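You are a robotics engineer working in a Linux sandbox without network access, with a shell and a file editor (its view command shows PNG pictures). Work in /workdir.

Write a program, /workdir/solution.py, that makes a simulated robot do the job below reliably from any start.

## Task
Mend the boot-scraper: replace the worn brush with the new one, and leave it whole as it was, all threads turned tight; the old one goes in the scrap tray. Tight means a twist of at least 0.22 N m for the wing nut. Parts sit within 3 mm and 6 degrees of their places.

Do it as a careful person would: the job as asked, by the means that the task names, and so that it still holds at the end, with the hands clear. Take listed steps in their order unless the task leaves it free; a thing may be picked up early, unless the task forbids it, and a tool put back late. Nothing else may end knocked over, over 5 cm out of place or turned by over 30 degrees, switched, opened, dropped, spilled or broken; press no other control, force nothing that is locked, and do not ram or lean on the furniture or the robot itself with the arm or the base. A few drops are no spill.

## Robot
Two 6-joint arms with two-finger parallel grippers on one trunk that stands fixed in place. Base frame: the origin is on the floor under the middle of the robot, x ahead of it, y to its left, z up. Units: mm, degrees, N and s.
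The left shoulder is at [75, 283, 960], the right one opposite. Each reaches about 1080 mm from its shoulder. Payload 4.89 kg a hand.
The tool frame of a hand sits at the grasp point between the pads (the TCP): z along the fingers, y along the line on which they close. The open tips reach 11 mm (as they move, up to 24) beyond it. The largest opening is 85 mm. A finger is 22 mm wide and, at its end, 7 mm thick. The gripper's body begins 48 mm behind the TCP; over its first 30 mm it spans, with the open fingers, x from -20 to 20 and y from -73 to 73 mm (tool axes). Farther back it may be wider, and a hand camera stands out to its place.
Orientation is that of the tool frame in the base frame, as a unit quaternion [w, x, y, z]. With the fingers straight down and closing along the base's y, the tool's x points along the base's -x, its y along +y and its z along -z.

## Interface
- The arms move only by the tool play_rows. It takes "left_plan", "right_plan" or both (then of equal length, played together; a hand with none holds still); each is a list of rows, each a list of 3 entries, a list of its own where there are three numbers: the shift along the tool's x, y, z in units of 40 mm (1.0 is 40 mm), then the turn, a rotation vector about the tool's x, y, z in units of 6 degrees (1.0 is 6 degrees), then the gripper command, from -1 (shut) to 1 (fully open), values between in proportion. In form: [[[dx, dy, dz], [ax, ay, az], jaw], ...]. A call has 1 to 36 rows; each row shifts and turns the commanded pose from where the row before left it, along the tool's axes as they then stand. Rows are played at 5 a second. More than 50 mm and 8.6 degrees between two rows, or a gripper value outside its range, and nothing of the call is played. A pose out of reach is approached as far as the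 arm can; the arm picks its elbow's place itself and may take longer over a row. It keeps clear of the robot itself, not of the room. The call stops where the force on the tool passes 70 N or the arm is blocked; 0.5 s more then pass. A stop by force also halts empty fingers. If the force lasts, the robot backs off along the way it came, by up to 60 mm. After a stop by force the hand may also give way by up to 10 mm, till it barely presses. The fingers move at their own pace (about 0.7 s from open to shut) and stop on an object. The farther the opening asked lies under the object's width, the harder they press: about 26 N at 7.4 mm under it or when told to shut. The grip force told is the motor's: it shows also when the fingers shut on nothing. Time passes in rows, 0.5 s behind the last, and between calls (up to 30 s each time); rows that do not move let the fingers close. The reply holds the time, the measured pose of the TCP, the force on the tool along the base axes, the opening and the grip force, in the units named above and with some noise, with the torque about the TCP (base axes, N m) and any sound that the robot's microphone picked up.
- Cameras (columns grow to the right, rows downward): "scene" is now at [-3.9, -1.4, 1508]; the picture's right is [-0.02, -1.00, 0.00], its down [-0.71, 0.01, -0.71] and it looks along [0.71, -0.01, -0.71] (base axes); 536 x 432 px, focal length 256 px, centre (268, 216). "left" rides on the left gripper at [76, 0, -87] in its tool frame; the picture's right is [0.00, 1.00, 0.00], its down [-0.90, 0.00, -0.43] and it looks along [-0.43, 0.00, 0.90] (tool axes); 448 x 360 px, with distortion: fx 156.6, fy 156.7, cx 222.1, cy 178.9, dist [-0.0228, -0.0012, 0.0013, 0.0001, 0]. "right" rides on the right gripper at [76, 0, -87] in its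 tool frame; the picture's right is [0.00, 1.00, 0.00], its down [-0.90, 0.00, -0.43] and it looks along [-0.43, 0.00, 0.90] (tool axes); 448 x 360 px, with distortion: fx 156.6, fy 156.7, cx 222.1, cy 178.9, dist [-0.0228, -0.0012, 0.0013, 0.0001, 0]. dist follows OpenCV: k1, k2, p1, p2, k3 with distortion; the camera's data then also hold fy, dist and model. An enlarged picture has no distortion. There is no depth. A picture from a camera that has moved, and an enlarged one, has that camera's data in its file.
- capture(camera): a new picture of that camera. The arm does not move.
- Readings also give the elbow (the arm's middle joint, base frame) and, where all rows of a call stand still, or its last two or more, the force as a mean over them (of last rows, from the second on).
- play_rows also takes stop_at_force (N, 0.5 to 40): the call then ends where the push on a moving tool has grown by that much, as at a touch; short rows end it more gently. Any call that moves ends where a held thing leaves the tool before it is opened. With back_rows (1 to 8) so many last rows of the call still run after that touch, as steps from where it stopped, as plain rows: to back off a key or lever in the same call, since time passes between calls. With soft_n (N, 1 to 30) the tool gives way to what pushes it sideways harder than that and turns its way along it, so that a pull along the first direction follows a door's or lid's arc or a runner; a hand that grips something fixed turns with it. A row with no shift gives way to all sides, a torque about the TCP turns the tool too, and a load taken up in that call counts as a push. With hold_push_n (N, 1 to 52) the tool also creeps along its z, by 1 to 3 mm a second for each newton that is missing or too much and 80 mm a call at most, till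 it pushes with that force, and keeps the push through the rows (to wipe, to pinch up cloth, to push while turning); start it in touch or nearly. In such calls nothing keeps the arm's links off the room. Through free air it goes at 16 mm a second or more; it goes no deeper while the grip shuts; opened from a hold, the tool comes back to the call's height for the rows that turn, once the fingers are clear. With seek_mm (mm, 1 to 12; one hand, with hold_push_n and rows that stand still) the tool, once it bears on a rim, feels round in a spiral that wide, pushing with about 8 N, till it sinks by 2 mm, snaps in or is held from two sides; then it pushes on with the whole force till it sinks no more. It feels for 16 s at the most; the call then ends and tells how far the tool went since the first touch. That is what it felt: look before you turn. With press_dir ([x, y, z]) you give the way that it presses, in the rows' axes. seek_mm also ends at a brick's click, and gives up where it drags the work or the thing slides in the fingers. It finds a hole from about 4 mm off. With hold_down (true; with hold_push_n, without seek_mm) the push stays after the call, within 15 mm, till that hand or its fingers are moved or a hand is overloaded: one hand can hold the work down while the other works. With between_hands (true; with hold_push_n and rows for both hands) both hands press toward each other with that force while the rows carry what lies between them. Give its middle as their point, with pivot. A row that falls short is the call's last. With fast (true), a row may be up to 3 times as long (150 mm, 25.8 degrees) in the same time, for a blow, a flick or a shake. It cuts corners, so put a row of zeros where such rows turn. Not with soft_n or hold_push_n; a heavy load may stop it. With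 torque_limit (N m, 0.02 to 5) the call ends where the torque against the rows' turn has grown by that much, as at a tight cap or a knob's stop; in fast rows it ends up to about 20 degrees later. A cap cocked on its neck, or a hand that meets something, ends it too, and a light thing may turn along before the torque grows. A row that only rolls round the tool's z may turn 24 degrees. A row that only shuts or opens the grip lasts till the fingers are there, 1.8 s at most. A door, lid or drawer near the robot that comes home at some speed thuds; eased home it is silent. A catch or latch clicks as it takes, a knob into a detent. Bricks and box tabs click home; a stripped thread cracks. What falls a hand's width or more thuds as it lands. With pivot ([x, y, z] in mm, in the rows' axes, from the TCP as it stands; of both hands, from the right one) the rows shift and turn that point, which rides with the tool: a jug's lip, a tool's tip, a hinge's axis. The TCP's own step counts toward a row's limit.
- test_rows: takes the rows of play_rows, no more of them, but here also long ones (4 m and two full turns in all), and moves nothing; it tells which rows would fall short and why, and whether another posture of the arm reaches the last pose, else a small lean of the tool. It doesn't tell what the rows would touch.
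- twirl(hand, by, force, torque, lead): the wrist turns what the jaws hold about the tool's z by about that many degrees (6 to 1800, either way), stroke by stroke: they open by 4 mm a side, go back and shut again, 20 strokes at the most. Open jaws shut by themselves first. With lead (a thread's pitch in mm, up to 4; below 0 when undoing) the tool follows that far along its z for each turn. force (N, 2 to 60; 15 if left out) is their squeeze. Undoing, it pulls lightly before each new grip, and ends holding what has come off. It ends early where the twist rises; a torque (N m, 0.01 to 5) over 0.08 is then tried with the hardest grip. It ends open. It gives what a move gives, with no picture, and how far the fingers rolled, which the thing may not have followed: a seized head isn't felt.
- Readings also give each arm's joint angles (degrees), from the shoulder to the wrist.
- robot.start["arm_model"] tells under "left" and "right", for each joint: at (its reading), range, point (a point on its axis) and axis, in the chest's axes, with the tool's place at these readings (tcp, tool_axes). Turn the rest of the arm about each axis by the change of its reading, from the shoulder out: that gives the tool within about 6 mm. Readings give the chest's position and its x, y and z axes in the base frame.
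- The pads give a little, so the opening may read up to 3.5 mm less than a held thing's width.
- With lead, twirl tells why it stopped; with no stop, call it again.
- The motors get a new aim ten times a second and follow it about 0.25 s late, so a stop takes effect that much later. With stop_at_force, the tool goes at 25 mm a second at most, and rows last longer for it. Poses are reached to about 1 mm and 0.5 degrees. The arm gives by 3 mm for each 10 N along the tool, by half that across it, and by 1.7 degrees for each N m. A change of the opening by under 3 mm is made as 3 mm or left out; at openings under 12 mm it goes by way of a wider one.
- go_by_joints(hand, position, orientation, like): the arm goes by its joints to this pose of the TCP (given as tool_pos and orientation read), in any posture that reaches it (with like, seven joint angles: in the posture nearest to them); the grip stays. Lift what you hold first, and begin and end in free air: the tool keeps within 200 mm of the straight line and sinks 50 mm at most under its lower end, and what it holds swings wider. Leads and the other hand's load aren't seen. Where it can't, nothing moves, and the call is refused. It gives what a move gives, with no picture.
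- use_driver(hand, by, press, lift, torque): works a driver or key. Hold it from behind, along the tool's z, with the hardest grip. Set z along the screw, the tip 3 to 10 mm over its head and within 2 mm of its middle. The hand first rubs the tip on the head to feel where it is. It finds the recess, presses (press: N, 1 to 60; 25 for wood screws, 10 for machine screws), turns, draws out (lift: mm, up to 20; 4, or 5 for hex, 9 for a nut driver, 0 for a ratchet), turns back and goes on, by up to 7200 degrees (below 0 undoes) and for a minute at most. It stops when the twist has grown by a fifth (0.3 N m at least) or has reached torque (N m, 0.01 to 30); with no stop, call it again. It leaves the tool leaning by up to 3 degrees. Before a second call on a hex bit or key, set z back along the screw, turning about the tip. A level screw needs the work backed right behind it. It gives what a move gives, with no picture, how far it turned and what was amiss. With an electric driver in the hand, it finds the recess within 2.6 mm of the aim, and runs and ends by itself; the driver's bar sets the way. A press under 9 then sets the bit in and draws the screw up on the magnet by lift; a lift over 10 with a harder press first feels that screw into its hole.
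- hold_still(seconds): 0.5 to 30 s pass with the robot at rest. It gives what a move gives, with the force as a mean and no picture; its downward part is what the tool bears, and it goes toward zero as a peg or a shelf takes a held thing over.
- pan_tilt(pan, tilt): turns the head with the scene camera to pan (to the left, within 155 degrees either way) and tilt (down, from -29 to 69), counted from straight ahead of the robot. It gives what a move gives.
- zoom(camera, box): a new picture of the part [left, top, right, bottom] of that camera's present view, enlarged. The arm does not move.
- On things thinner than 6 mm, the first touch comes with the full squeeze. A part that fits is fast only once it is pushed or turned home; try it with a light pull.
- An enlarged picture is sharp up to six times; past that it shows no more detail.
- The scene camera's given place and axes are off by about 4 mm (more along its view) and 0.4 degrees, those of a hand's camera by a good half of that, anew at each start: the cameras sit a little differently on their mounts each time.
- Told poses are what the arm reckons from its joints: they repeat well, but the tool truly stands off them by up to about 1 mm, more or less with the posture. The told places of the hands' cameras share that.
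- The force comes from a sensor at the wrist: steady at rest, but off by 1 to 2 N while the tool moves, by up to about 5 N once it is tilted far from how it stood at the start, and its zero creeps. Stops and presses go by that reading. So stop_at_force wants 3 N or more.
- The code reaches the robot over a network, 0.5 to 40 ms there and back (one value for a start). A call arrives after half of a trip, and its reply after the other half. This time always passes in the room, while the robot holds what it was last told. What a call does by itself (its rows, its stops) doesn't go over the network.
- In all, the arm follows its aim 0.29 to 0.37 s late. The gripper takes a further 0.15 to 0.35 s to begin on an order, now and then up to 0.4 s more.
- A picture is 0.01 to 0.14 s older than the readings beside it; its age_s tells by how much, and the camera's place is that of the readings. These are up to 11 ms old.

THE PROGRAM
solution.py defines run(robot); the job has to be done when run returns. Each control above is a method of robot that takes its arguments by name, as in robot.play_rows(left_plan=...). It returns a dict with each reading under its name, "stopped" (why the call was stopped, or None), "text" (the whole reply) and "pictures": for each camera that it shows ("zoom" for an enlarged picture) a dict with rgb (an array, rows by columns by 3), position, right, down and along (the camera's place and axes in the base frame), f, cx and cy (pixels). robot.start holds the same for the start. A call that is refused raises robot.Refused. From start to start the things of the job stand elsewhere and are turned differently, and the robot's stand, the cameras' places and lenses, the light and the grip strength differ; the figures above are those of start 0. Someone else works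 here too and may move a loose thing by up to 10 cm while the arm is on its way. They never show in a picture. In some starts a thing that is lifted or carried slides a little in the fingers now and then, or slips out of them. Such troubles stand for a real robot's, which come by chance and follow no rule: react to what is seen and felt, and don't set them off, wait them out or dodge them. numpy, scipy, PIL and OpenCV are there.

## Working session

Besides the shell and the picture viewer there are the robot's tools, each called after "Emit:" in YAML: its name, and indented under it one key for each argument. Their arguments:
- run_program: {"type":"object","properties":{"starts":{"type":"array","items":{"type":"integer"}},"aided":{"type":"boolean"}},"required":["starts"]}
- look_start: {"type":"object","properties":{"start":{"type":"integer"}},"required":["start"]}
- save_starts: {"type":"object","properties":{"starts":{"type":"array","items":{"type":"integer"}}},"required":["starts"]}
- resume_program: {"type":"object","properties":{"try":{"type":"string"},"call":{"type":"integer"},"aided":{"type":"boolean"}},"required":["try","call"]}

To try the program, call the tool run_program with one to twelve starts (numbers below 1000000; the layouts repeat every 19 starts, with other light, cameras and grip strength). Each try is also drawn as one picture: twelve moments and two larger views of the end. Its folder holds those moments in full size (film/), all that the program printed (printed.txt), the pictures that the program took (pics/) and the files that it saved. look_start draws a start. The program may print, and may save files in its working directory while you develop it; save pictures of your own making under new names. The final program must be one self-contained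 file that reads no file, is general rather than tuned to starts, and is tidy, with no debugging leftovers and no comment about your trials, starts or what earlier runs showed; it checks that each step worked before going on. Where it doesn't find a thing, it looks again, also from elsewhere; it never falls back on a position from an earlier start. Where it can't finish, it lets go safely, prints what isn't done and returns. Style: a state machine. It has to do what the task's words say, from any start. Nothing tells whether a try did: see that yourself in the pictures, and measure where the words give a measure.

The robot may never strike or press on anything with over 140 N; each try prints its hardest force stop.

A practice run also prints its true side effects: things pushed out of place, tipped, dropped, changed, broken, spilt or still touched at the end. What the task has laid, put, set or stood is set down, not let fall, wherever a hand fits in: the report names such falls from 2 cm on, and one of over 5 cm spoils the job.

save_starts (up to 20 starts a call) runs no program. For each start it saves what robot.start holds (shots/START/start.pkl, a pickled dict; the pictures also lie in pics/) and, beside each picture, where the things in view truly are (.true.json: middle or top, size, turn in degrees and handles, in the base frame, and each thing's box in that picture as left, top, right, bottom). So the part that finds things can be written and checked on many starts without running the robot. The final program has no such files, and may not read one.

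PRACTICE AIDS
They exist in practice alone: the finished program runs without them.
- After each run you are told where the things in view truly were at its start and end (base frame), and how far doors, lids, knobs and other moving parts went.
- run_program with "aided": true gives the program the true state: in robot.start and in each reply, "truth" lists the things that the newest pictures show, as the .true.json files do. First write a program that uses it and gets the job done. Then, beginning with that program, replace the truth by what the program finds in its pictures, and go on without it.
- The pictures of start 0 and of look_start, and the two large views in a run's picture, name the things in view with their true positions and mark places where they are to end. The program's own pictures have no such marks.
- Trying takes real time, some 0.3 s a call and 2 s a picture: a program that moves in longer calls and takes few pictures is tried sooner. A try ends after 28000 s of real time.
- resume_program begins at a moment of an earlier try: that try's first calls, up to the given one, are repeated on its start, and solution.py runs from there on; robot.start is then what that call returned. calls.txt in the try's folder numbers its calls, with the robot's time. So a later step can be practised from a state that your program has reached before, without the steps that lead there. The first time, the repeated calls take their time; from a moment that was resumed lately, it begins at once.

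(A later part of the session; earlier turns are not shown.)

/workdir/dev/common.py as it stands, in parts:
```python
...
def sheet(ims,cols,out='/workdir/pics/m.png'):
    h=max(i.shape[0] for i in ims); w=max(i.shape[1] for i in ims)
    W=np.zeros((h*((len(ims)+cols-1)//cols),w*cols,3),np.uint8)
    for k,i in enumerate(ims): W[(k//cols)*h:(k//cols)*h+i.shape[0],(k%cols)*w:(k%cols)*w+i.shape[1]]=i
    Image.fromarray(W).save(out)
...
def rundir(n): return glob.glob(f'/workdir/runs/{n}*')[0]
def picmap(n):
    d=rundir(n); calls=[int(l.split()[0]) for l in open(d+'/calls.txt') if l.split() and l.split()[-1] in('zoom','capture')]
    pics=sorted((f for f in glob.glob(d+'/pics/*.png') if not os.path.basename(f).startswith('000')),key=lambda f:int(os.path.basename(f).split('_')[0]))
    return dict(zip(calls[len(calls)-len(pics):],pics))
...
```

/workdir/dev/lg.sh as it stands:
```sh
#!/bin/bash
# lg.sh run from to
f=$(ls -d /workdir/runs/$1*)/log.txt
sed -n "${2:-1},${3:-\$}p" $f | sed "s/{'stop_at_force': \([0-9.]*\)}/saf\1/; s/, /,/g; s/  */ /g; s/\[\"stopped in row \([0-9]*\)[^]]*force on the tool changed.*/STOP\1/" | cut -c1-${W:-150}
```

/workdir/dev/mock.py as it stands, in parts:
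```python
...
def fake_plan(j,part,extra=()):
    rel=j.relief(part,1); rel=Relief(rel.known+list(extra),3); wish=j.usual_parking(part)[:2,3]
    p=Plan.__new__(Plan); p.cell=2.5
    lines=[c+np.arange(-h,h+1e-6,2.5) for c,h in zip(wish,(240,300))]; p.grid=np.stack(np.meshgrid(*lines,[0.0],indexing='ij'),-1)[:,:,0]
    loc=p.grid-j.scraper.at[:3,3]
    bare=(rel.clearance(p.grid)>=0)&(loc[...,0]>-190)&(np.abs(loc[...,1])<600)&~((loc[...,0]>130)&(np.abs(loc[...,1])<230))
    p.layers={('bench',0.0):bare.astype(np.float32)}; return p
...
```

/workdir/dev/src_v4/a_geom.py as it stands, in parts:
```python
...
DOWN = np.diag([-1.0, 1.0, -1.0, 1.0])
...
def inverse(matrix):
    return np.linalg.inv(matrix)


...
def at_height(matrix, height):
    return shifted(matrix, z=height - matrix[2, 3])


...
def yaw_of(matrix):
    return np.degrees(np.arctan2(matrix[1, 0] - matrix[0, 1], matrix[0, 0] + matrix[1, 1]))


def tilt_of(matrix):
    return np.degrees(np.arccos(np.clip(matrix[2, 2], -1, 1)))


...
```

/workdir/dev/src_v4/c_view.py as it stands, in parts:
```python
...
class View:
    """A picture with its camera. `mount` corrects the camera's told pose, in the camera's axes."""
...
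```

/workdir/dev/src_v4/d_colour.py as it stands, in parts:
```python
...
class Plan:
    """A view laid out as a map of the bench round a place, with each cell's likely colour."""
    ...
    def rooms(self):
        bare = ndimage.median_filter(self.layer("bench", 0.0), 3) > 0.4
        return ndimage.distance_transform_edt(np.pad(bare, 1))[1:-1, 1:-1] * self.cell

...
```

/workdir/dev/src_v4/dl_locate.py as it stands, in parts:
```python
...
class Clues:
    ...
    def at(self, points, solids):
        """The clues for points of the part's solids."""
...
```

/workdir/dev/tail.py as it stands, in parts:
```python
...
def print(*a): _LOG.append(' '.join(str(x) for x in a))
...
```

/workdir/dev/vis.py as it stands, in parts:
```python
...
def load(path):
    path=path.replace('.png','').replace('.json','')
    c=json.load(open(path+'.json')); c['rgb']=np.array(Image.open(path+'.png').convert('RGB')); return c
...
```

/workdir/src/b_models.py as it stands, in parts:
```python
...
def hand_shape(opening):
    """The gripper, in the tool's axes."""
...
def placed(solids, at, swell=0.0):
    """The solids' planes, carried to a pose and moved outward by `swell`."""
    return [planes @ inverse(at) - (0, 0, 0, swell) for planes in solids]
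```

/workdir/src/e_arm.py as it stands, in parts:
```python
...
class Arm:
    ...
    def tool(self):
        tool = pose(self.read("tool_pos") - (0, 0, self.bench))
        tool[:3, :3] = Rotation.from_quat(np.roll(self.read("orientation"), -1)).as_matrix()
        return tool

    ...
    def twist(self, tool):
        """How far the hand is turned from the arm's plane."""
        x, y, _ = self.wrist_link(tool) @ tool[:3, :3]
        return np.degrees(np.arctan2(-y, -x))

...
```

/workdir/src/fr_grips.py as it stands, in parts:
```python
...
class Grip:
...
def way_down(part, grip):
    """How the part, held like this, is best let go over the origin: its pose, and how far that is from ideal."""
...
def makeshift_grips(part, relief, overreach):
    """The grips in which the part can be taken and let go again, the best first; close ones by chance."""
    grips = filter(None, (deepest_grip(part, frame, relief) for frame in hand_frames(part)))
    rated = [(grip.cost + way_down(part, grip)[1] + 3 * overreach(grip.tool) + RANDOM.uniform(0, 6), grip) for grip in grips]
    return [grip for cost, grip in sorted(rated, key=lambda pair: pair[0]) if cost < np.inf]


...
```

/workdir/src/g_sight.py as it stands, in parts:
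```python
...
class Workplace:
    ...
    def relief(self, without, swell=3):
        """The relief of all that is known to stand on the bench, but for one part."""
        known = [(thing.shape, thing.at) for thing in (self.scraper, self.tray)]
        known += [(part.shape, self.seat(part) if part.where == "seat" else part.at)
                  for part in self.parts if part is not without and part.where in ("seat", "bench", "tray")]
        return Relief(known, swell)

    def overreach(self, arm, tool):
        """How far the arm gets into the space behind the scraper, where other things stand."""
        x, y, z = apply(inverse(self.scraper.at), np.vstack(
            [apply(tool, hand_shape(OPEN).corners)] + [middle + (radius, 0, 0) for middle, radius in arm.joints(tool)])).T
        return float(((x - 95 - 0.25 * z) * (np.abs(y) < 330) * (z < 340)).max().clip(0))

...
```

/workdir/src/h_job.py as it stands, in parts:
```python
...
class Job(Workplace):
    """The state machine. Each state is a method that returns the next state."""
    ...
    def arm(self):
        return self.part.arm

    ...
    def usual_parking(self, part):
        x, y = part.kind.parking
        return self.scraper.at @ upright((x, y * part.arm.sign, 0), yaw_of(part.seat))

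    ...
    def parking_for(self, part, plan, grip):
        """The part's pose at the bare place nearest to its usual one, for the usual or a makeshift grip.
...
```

```bash
cd /workdir && n=$(grep -n "tray is not to be seen" runs/020_start17/log.txt | head -1 | cut -d: -f1); W=165 dev/lg.sh 020_start17 $((n-32)) $n | grep -v tufts | cut -c1-140; grep -n "DROP (" runs/020_start17/log.txt; echo; W=165 dev/lg.sh 020_start16 352 470 | grep -v "^FIT.*q0.[0-4]\|^ #[0-9]* .* l0.[0-9] .*w8[45]" | cut -c1-150 | uniq -w 26
```

```text
FIT pic486 dark q0.61 [764.4 417.5 0.12] yaw 179.9 tilt 0.1 | T worn brush [764.0,418.0] z0.0 y0.0 t0 mount [-0.03 -1.06 -2.52 0.01 -0.14 -0
FIT pic486 dark q0.61 [764.4 417.57 0.23] yaw 179.8 tilt 0.4 | T worn brush [764.0,418.0] z0.0 y0.0 t0 mount [-0.03 -1.06 -2.52 0.01 -0.14 -
FIT pic486 dark q0.35 [764.48 420.3 8.97] yaw -180.0 tilt 24.2 | T worn brush [764.0,418.0] z0.0 y0.0 t0 mount [-0.03 -1.06 -2.52 0.01 -0.14
FIT pic486 dark q0.32 [764.11 413.12 0.07] yaw 177.4 tilt 0.2 | T worn brush [764.0,418.0] z0.0 y0.0 t0 mount [-0.03 -1.06 -2.52 0.01 -0.14 
FIT pic486 dark q0.38 [773.56 417.45 0.54] yaw -0.2 tilt 0.4 | T worn brush [764.0,418.0] z0.0 y0.0 t0 mount [-0.03 -1.06 -2.52 0.01 -0.14 -
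STATE choose call 494 t838.7 worn brush>tray cpu 52
STATE pick_up call 494 t838.7 worn brush>tray cpu 52
 #495 t842.3 l n7 p[807.1,301.5,970.0] y0.2 l0.4 F[0.5,-0.5,0.3] T[0.07,0.06,-0.01] w85.3 
FIT pic496 tray q0.70 [807.85 305.65 0. ] yaw 0.2 tilt 0.0 | T scrap tray [805.0,306.0] z0.0 y0.0 t0
 #497 t844.0 l n5 p[764.4,418.1,895.1] y-0.3 l0.1 F[0.1,0.1,0.7] T[-0.04,0.0,0.0] w85.3 
FIT pic498 dark q0.86 [764.09 418.18 -0. ] yaw 179.9 tilt 0.0 | T worn brush [764.0,418.0] z0.0 y0.0 t0
 #499 t845.1 l n2 p[764.3,418.2,895.0] y-0.3 l0.1 F[0.0,-0.1,0.2] T[0.0,-0.02,-0.01] w85.3 
 #500 t846.4 l n1 p[764.2,418.9,894.9] y-0.3 l0.1 F[0.2,0.0,0.1] T[-0.01,0.01,0.0] w66.2 
 #501 t848.0 l n5 p[764.1,417.8,811.9] y0.1 l0.1 F[-0.1,0.1,0.6] T[-0.04,-0.02,0.01] w66.2 
 #502 t850.6 l n10 saf10 p[764.8,417.9,765.6] y0.1 l0.1 F[0.2,0.1,0.8] T[-0.03,0.02,0.01] w66.2 
 #503 t852.7 l n1 p[764.4,418.2,764.8] y0.0 l0.2 F[-0.3,0.2,0.5] T[-0.05,-0.14,-0.02] w54.0 
FIT pic504 dark q0.87 [763.44 418.3 -0.08] yaw 180.0 tilt 0.2 | T worn brush [764.0,418.0] z0.0 y0.0 t0
STATE choose call 504 t852.7 worn brush>tray cpu 52
STATE lay_down call 504 t852.7 worn brush>tray cpu 52
 #505 t858.0 l n8 {'stop_at_force': np.float64(4.5)} p[764.2,418.4,879.3] y0.1 l0.1 F[-0.2,0.4,-1.8] T[-0.07,-0.03,-0.01] w54.0 
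 #506 t863.5 l n9 {'stop_at_force': np.float64(4.5)} p[807.8,305.9,879.1] y0.0 l0.1 F[-0.1,0.2,-2.0] T[-0.06,-0.03,0.0] w54.0 
FIT pic507 tray q0.15 [793.9 292.14 0. ] yaw -5.9 tilt 0.0 | T scrap tray [805.0,306.0] z0.0 y0.0 t0
 #508 t871.4 l n12 {'stop_at_force': np.float64(4.5)} p[667.5,305.5,989.0] y0.0 l0.1 F[0.5,0.0,-1.9] T[-0.02,0.05,0.0] w54.0 
COL pic509 tray q0.37 [879.58 436.88 0. ] yaw 76.0 tilt 0.0 
 #510 t877.6 l n9 {'stop_at_force': np.float64(4.5)} p[707.0,419.0,940.4] y0.1 l0.1 F[0.1,-0.2,-1.1] T[0.01,-0.01,0.0] w54.0 
COL pic512 tray q0.75 [802.58 307.38 0. ] yaw 0.0 tilt 0.0 | T scrap tray [805.0,306.0] z0.0 y0.0 t0
 #513 t884.5 l n10 {'stop_at_force': np.float64(4.5)} p[803.1,306.3,940.4] y0.0 l0.1 F[0.2,0.0,-1.8] T[-0.03,0.01,0.0] w54.0 
FIT pic514 tray q0.00 [788.58 293.38 0. ] yaw -6.0 tilt 0.0 | T scrap tray [805.0,306.0] z0.0 y0.0 t0
 #515 t894.4 l n16 {'stop_at_force': np.float64(4.5)} p[627.7,446.9,989.9] y0.0 l0.2 F[0.3,0.0,-1.2] T[-0.03,0.02,0.0] w54.0 
COL pic516 tray q0.43 [701.08 426.38 0. ] yaw 88.0 tilt 0.0 
 #517 t906.6 l n19 {'stop_at_force': np.float64(4.5)} p[626.4,165.0,989.5] y0.0 l0.1 F[0.0,0.1,-1.8] T[-0.03,-0.01,0.01] w54.0 
COL pic518 tray q0.41 [764.08 415.88 0. ] yaw 56.0 tilt 0.0 
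lay_down: the scrap tray is not to be seen
253:DROP ('right side brush', 'bench') at [ 785.11 -167.46  114.47] yaw 89.6 tilt 0.1
378:DROP ('left side brush', 'bench') at [784.3  122.23 114.39] yaw -89.4 tilt 0.2
555:DROP ('worn brush', 'tray') at [797.91 159.66 114.1 ] yaw -90.3 tilt 0.3

DROP ('worn brush','tray') at [805.83 173.94 116.46] yaw -90.1 tilt 0.5
lay_down: the worn brush left the fingers
STATE recover call 289 t490.4 worn brush>tray cpu 16
STATE choose call 291 t492.8 worn brush>tray cpu 16
STATE search call 291 t492.8 worn brush>tray cpu 16
FIT pic301 dark q0.74 [836.4 321.74 19.35] yaw -56.6 tilt 10.2 | T worn brush [836.0,326.0] z0.0 y-56.0 t9 mount [ 1.91 0.53 -0.07 -0.1 0.13 -0.1 ]
FIT pic301 dark q0.73 [836.39 321.72 19.28] yaw -56.7 tilt 10.3 | T worn brush [836.0,326.0] z0.0 y-56.0 t9 mount [ 1.91 0.53 -0.07 -0.1 0.13 -0.1 ]
FIT pic301 dark q0.74 [836.4 321.73 19.33] yaw -56.6 tilt 10.2 | T worn brush [836.0,326.0] z0.0 y-56.0 t9 mount [ 1.91 0.53 -0.07 -0.1 0.13 -0.1 ]
FIT pic301 dark q0.73 [836.38 321.71 19.24] yaw -56.7 tilt 10.4 | T worn brush [836.0,326.0] z0.0 y-56.0 t9 mount [ 1.91 0.53 -0.07 -0.1 0.13 -0.1 ]
FIT pic301 dark q0.74 [836.42 321.74 19.29] yaw -56.6 tilt 10.2 | T worn brush [836.0,326.0] z0.0 y-56.0 t9 mount [ 1.91 0.53 -0.07 -0.1 0.13 -0.1 ]
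FIT pic301 dark q0.68 [837.19 322.11 18.17] yaw -56.1 tilt 9.3 | T worn brush [836.0,326.0] z0.0 y-56.0 t9 mount [ 1.91 0.53 -0.07 -0.1 0.13 -0.1 ]
FIT pic301 dark q0.56 [838.7 323.41 12.95] yaw -54.8 tilt 8.2 | T worn brush [836.0,326.0] z0.0 y-56.0 t9 mount [ 1.91 0.53 -0.07 -0.1 0.13 -0.1 ]
FIT pic301 dark q0.74 [836.42 321.76 19.39] yaw -56.6 tilt 10.0 | T worn brush [836.0,326.0] z0.0 y-56.0 t9 mount [ 1.91 0.53 -0.07 -0.1 0.13 -0.1 ]
FIT pic301 dark q0.53 [838.91 323.68 12.27] yaw -54.5 tilt 7.9 | T worn brush [836.0,326.0] z0.0 y-56.0 t9 mount [ 1.91 0.53 -0.07 -0.1 0.13 -0.1 ]
FIT pic301 dark q0.68 [837.19 322.1 18.22] yaw -56.1 tilt 9.3 | T worn brush [836.0,326.0] z0.0 y-56.0 t9 mount [ 1.91 0.53 -0.07 -0.1 0.13 -0.1 ]
FIT pic301 dark q0.73 [836.36 321.71 19.29] yaw 123.3 tilt 10.4 | T worn brush [836.0,326.0] z0.0 y-56.0 t9 mount [ 1.91 0.53 -0.07 -0.1 0.13 -0.1 ]
STATE choose call 309 t515.8 worn brush>tray cpu 19
STATE take_anyhow call 309 t515.8 worn brush>tray cpu 19
STATE draw_out call 315 t544.7 worn brush>tray cpu 47
 #316 t552.3 l n1 p[741.9,237.4,1018.9] y0.1 l0.1 F[0.2,0.5,0.0] T[-0.09,0.03,0.01] w0.0 
 #317 t554.2 l n6 p[836.1,325.2,889.5] y-0.3 l0.3 F[-0.3,0.0,0.1] T[-0.03,-0.04,0.01] w0.0 
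 #318 t555.5 l n3 p[836.1,324.1,838.3] y-0.2 l0.1 F[-0.3,0.3,0.4] T[-0.07,-0.04,0.03] w0.0 
 #319 t559.3 l n19 saf3 p[836.3,325.0,825.0] y-0.2 l0.1 F[0.1,0.7,0.2] T[-0.12,0.01,0.01] w0.0 STOP17
 #320 t563.6 l n18 {'hold_push_n': 4} p[861.2,349.5,821.4] y-0.2 l0.0 F[-1.6,-1.1,4.3] T[-0.06,-0.06,0.02] w0.0 
 #321 t564.9 l n3 p[860.9,349.6,888.5] y-0.2 l0.1 F[0.3,0.2,0.0] T[-0.07,0.05,0.0] w0.0 
STATE choose call 321 t564.9 worn brush>tray cpu 47
STATE search call 321 t564.9 worn brush>tray cpu 47
FIT pic332 dark q0.72 [851.64 332.34 17.33] yaw -49.4 tilt 10.3 | T worn brush [851.0,336.0] z0.0 y-49.0 t9 mount [ 1.91 0.53 -0.07 -0.1 0.13 -0.1 ]
FIT pic332 dark q0.73 [851.6 332.29 17.32] yaw -49.4 tilt 10.4 | T worn brush [851.0,336.0] z0.0 y-49.0 t9 mount [ 1.91 0.53 -0.07 -0.1 0.13 -0.1 ]
FIT pic332 dark q0.72 [851.65 332.37 17.34] yaw -49.4 tilt 10.3 | T worn brush [851.0,336.0] z0.0 y-49.0 t9 mount [ 1.91 0.53 -0.07 -0.1 0.13 -0.1 ]
STATE choose call 340 t587.8 worn brush>tray cpu 50
STATE take_anyhow call 340 t587.8 worn brush>tray cpu 50
STATE draw_out call 346 t616.1 worn brush>tray cpu 77
 #347 t623.9 l n1 p[743.4,237.3,1019.5] y0.3 l0.3 F[0.0,0.6,-0.3] T[-0.1,0.01,0.01] w0.0 
 #348 t625.7 l n6 p[851.7,335.6,889.4] y-0.2 l0.4 F[-0.3,0.7,-0.3] T[-0.12,-0.06,0.02] w0.0 
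 #349 t627.0 l n3 p[851.0,334.9,836.0] y-0.3 l0.4 F[-0.2,0.3,0.4] T[-0.07,-0.02,0.01] w0.0 
 #350 t630.8 l n18 saf3 p[851.1,335.1,823.8] y0.3 l0.2 F[0.5,0.1,0.5] T[-0.01,0.07,0.03] w0.0 STOP16
 #351 t635.1 l n18 {'hold_push_n': 4} p[869.6,365.9,819.1] y0.3 l0.3 F[0.4,-0.6,2.8] T[-0.1,-0.03,0.0] w0.0 
 #352 t636.4 l n3 p[869.1,365.2,889.7] y0.2 l0.2 F[-0.3,0.0,-0.4] T[-0.02,-0.05,0.0] w0.0 
STATE choose call 352 t636.4 worn brush>tray cpu 77
STATE search call 352 t636.4 worn brush>tray cpu 77
FIT pic363 dark q0.71 [857.47 339.97 16.94] yaw -45.4 tilt 10.0 | T worn brush [857.0,344.0] z0.0 y-45.0 t9 mount [ 1.91 0.53 -0.07 -0.1 0.13 -0.1 ]
FIT pic363 dark q0.70 [857.64 340.14 16.71] yaw -45.2 tilt 9.6 | T worn brush [857.0,344.0] z0.0 y-45.0 t9 mount [ 1.91 0.53 -0.07 -0.1 0.13 -0.1 ]
FIT pic363 dark q0.71 [857.46 339.98 17.02] yaw -45.4 tilt 9.9 | T worn brush [857.0,344.0] z0.0 y-45.0 t9 mount [ 1.91 0.53 -0.07 -0.1 0.13 -0.1 ]
FIT pic363 dark q0.70 [857.54 340.02 16.76] yaw 134.7 tilt 9.9 | T worn brush [857.0,344.0] z0.0 y-45.0 t9 mount [ 1.91 0.53 -0.07 -0.1 0.13 -0.1 ]
FIT pic363 dark q0.71 [857.45 339.94 16.94] yaw 134.6 tilt 10.0 | T worn brush [857.0,344.0] z0.0 y-45.0 t9 mount [ 1.91 0.53 -0.07 -0.1 0.13 -0.1 ]
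FIT pic363 dark q0.70 [857.65 340.11 16.65] yaw 134.8 tilt 9.7 | T worn brush [857.0,344.0] z0.0 y-45.0 t9 mount [ 1.91 0.53 -0.07 -0.1 0.13 -0.1 ]
FIT pic363 dark q0.50 [864.5 333.65 17.11] yaw 134.9 tilt 9.6 | T worn brush [857.0,344.0] z0.0 y-45.0 t9 mount [ 1.91 0.53 -0.07 -0.1 0.13 -0.1 ]
STATE choose call 371 t659.1 worn brush>tray cpu 80
STATE take_anyhow call 371 t659.1 worn brush>tray cpu 80
STATE draw_out call 377 t685.1 worn brush>tray cpu 105
 #378 t692.6 l n1 p[742.6,237.6,1019.0] y-0.1 l0.3 F[0.3,0.8,0.1] T[-0.13,0.06,0.01] w0.0 
 #379 t694.7 l n7 p[858.1,343.5,889.4] y-0.1 l0.0 F[0.2,0.8,0.4] T[-0.14,0.02,-0.02] w0.0 
 #380 t696.0 l n3 p[858.4,343.6,836.2] y-0.1 l0.0 F[0.3,0.4,0.0] T[-0.08,0.04,-0.01] w0.0 
 #381 t699.8 l n19 saf3 p[858.3,343.6,822.5] y-0.1 l0.0 F[0.2,0.6,0.2] T[-0.1,0.05,0.0] w0.0 STOP16
 #382 t704.1 l n18 {'hold_push_n': 4} p[876.7,373.7,817.5] y-0.1 l0.0 F[-0.2,0.6,1.1] T[-0.05,0.0,-0.01] w0.0 
 #383 t705.4 l n3 p[876.2,373.5,889.6] y-0.1 l0.0 F[0.4,0.4,-0.1] T[-0.09,0.08,-0.02] w0.0 
STATE choose call 383 t705.4 worn brush>tray cpu 105
```

```bash
cd /workdir && cat > dev/replay.py <<'EOF'
import sys; sys.path.insert(0,'/workdir/dev')
from mock import *
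import zlib,types
def job_at(n,call):
    sn=pickle.loads(pickle.load(open(rundir(n)+'/dev.pkl','rb'))['snaps'][call])
    j=Job(types.SimpleNamespace(start=pickle.loads(zlib.decompress(sn['start']))))
    things=[j.scraper,j.tray,j.worn,j.new,*j.blocks.values(),*j.nuts.values()]
    for t,d in zip(things,sn['things']):
        t.__dict__.update(d)
        if d.get('gripd'): t.grip=Grip(**d['gripd'])
    for a,d in zip(j.arms,sn['arms']):
        a.mount[:]=d.pop('mount'); h=d.pop('held'); a.held=None if h is None else things[h]; a.__dict__.update(d)
    j.agenda=j.agenda[len(j.agenda)-sn['left']:]; return j
def plan_at(j,n,pic):
    v=View(load(picmap(n)[pic]),j.arm.bench,j.arm.mount); v.blockers=placed(hand_shape(85).solids,v.told@inverse(j.arm.lens.told),1.2)
    return Plan(v,j.usual_parking(j.part)[:2,3],(240,300),2.5)
def _p(at): return f"{at[:3,3].round()} yaw {yaw_of(at):.0f} tilt {tilt_of(at):.0f}"
EOF
cat > /tmp/q.py <<'EOF'
import sys; sys.path.insert(0,'/workdir/dev')
from replay import *
ims=[]
for n,c in (('020_start18',267),('020_start16',309),('020_start3',666),('020_start3',689)):
    j=job_at(n,c); p=j.part; arm=p.arm; print(n,c,p.name,_p(p.at),j.scraper.at[:2,3])
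    gs=makeshift_grips(p,j.relief(p),lambda t:j.overreach(arm,t)); print(' grips',len(gs))
    pm=picmap(n); ims.append(np.array(Image.open(pm[max(k for k in pm if k<=c)]).convert('RGB')))
    if not gs: continue
    plan=plan_at(j,n,min(k for k in pm if k>c)); ims.append(np.uint8(np.dstack([(plan.rooms[::-1,::-1]*8).clip(0,255)]*3)))
    for g in gs[:8]:
        lying=way_down(p,g)[0]; top=at_height(g.tool,170)
        print('  w%d lean %d tw %d ov %d/%d place lean %d'%(g.width,tilt_of(g.tool@DOWN),arm.twist(g.tool),j.overreach(arm,g.tool),j.overreach(arm,top),tilt_of(lying@inverse(g.in_hand)@DOWN)),[None if a is None else _p(a) for a in (j.parking_for(p,plan,g),j.parking_for(p,fake_plan(j,p,[(p.shape,p.at)]),g))])
sheet(ims,3)
EOF
OMP_NUM_THREADS=1 python3 /tmp/q.py
```

```text
Traceback (most recent call last):
  File "/tmp/q.py", line 5, in <module>
    j=job_at(n,c); p=j.part; arm=p.arm; print(n,c,p.name,_p(p.at),j.scraper.at[:2,3])
                                                         ^^
NameError: name '_p' is not defined. Did you mean: 'np'?
```

View /workdir/pics/m.png

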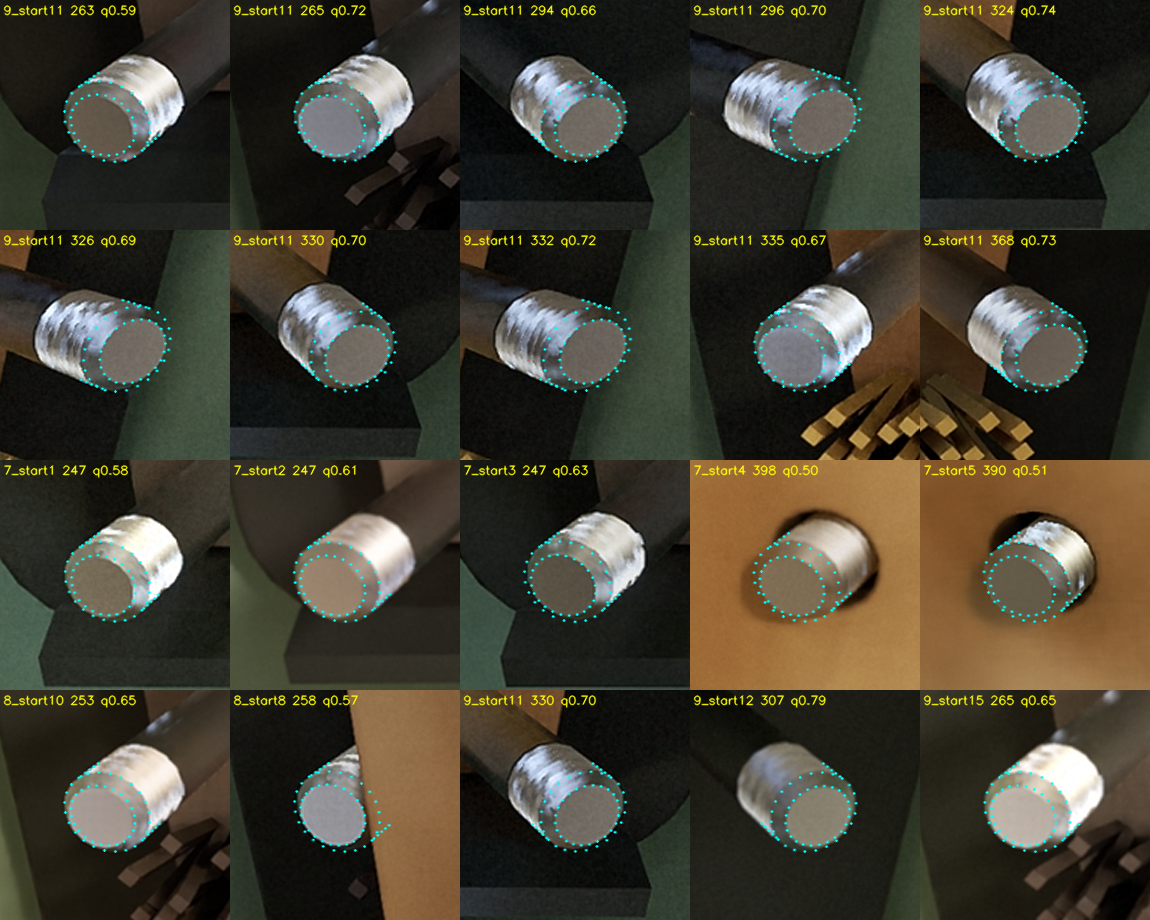

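```bash
cd /workdir && sed -i 's/def _p(at)/def ps(at)/' dev/replay.py && sed -i 's/_p(/ps(/g' /tmp/q.py && OMP_NUM_THREADS=1 python3 /tmp/q.py
```

```text
020_start18 267 right side brush [ 900. -186.   27.] yaw 91 tilt 90 [835.86   0.63]
 grips 32
  w40 lean 0 tw -5 ov 0/0 place lean 0 [None, '[ 723. -371.   27.] yaw -170 tilt 90']
  w40 lean 18 tw -5 ov 0/0 place lean 17 [None, '[ 723. -371.   27.] yaw -170 tilt 90']
  w40 lean 12 tw -5 ov 0/0 place lean 11 [None, '[ 723. -371.   27.] yaw -170 tilt 90']
  w40 lean 6 tw -5 ov 0/0 place lean 5 [None, '[ 723. -371.   27.] yaw -170 tilt 90']
  w40 lean 24 tw -5 ov 0/0 place lean 23 [None, '[ 723. -371.   27.] yaw -170 tilt 90']
  w40 lean 30 tw -5 ov 0/0 place lean 29 [None, '[ 723. -371.   27.] yaw -170 tilt 90']
  w63 lean 6 tw -6 ov 22/0 place lean 5 [None, '[ 723. -371.   27.] yaw -170 tilt 90']
  w63 lean 12 tw -6 ov 22/0 place lean 11 [None, '[ 723. -371.   27.] yaw -170 tilt 90']
020_start16 309 worn brush [836. 322.  19.] yaw -57 tilt 10 [ 785.84 -100.6 ]
 grips 102
  w54 lean 8 tw 117 ov 0/0 place lean 2 [None, None]
  w54 lean 0 tw -59 ov 0/0 place lean 8 [None, None]
  w54 lean 6 tw 118 ov 0/0 place lean 2 [None, None]
  w54 lean 13 tw -63 ov 0/0 place lean 3 [None, None]
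  w54 lean 6 tw -61 ov 0/0 place lean 2 [None, None]
  w54 lean 8 tw -62 ov 0/0 place lean 2 [None, None]
  w54 lean 6 tw -60 ov 0/0 place lean 8 [None, None]
  w54 lean 11 tw 117 ov 0/0 place lean 3 [None, None]
020_start3 666 left wing nut [936. 215.   9.] yaw 168 tilt 90 [885.67  49.55]
 grips 13
  w40 lean 24 tw -86 ov 12/0 place lean 61 ['[805. 249.   1.] yaw 130 tilt 5', '[805. 249.   1.] yaw 130 tilt 5']
  w40 lean 18 tw -85 ov 13/0 place lean 62 ['[804. 248.   1.] yaw 130 tilt 10', '[804. 248.   1.] yaw 130 tilt 10']
  w40 lean 6 tw -82 ov 14/0 place lean 64 ['[808. 242.   3.] yaw 130 tilt 20', '[808. 247.   3.] yaw 130 tilt 20']
  w40 lean 11 tw -83 ov 14/0 place lean 63 ['[798. 243.   2.] yaw 130 tilt 15', '[803. 248.   2.] yaw 130 tilt 15']
  w40 lean 42 tw 87 ov 14/0 place lean 43 ['[820. 244.   1.] yaw 110 tilt 5', '[820. 244.   1.] yaw 110 tilt 5']
  w40 lean 29 tw 91 ov 13/0 place lean 45 ['[818. 244.   2.] yaw 110 tilt 15', '[818. 244.   2.] yaw 110 tilt 15']
  w40 lean 48 tw 85 ov 15/0 place lean 42 ['[821. 245.   0.] yaw 110 tilt 0', '[821. 245.   0.] yaw 110 tilt 0']
  w40 lean 36 tw 89 ov 13/0 place lean 44 ['[819. 244.   1.] yaw 110 tilt 10', '[819. 244.   1.] yaw 110 tilt 10']
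020_start3 689 left wing nut [944. 203.   8.] yaw -41 tilt 74 [885.67  49.55]
 grips 0
```

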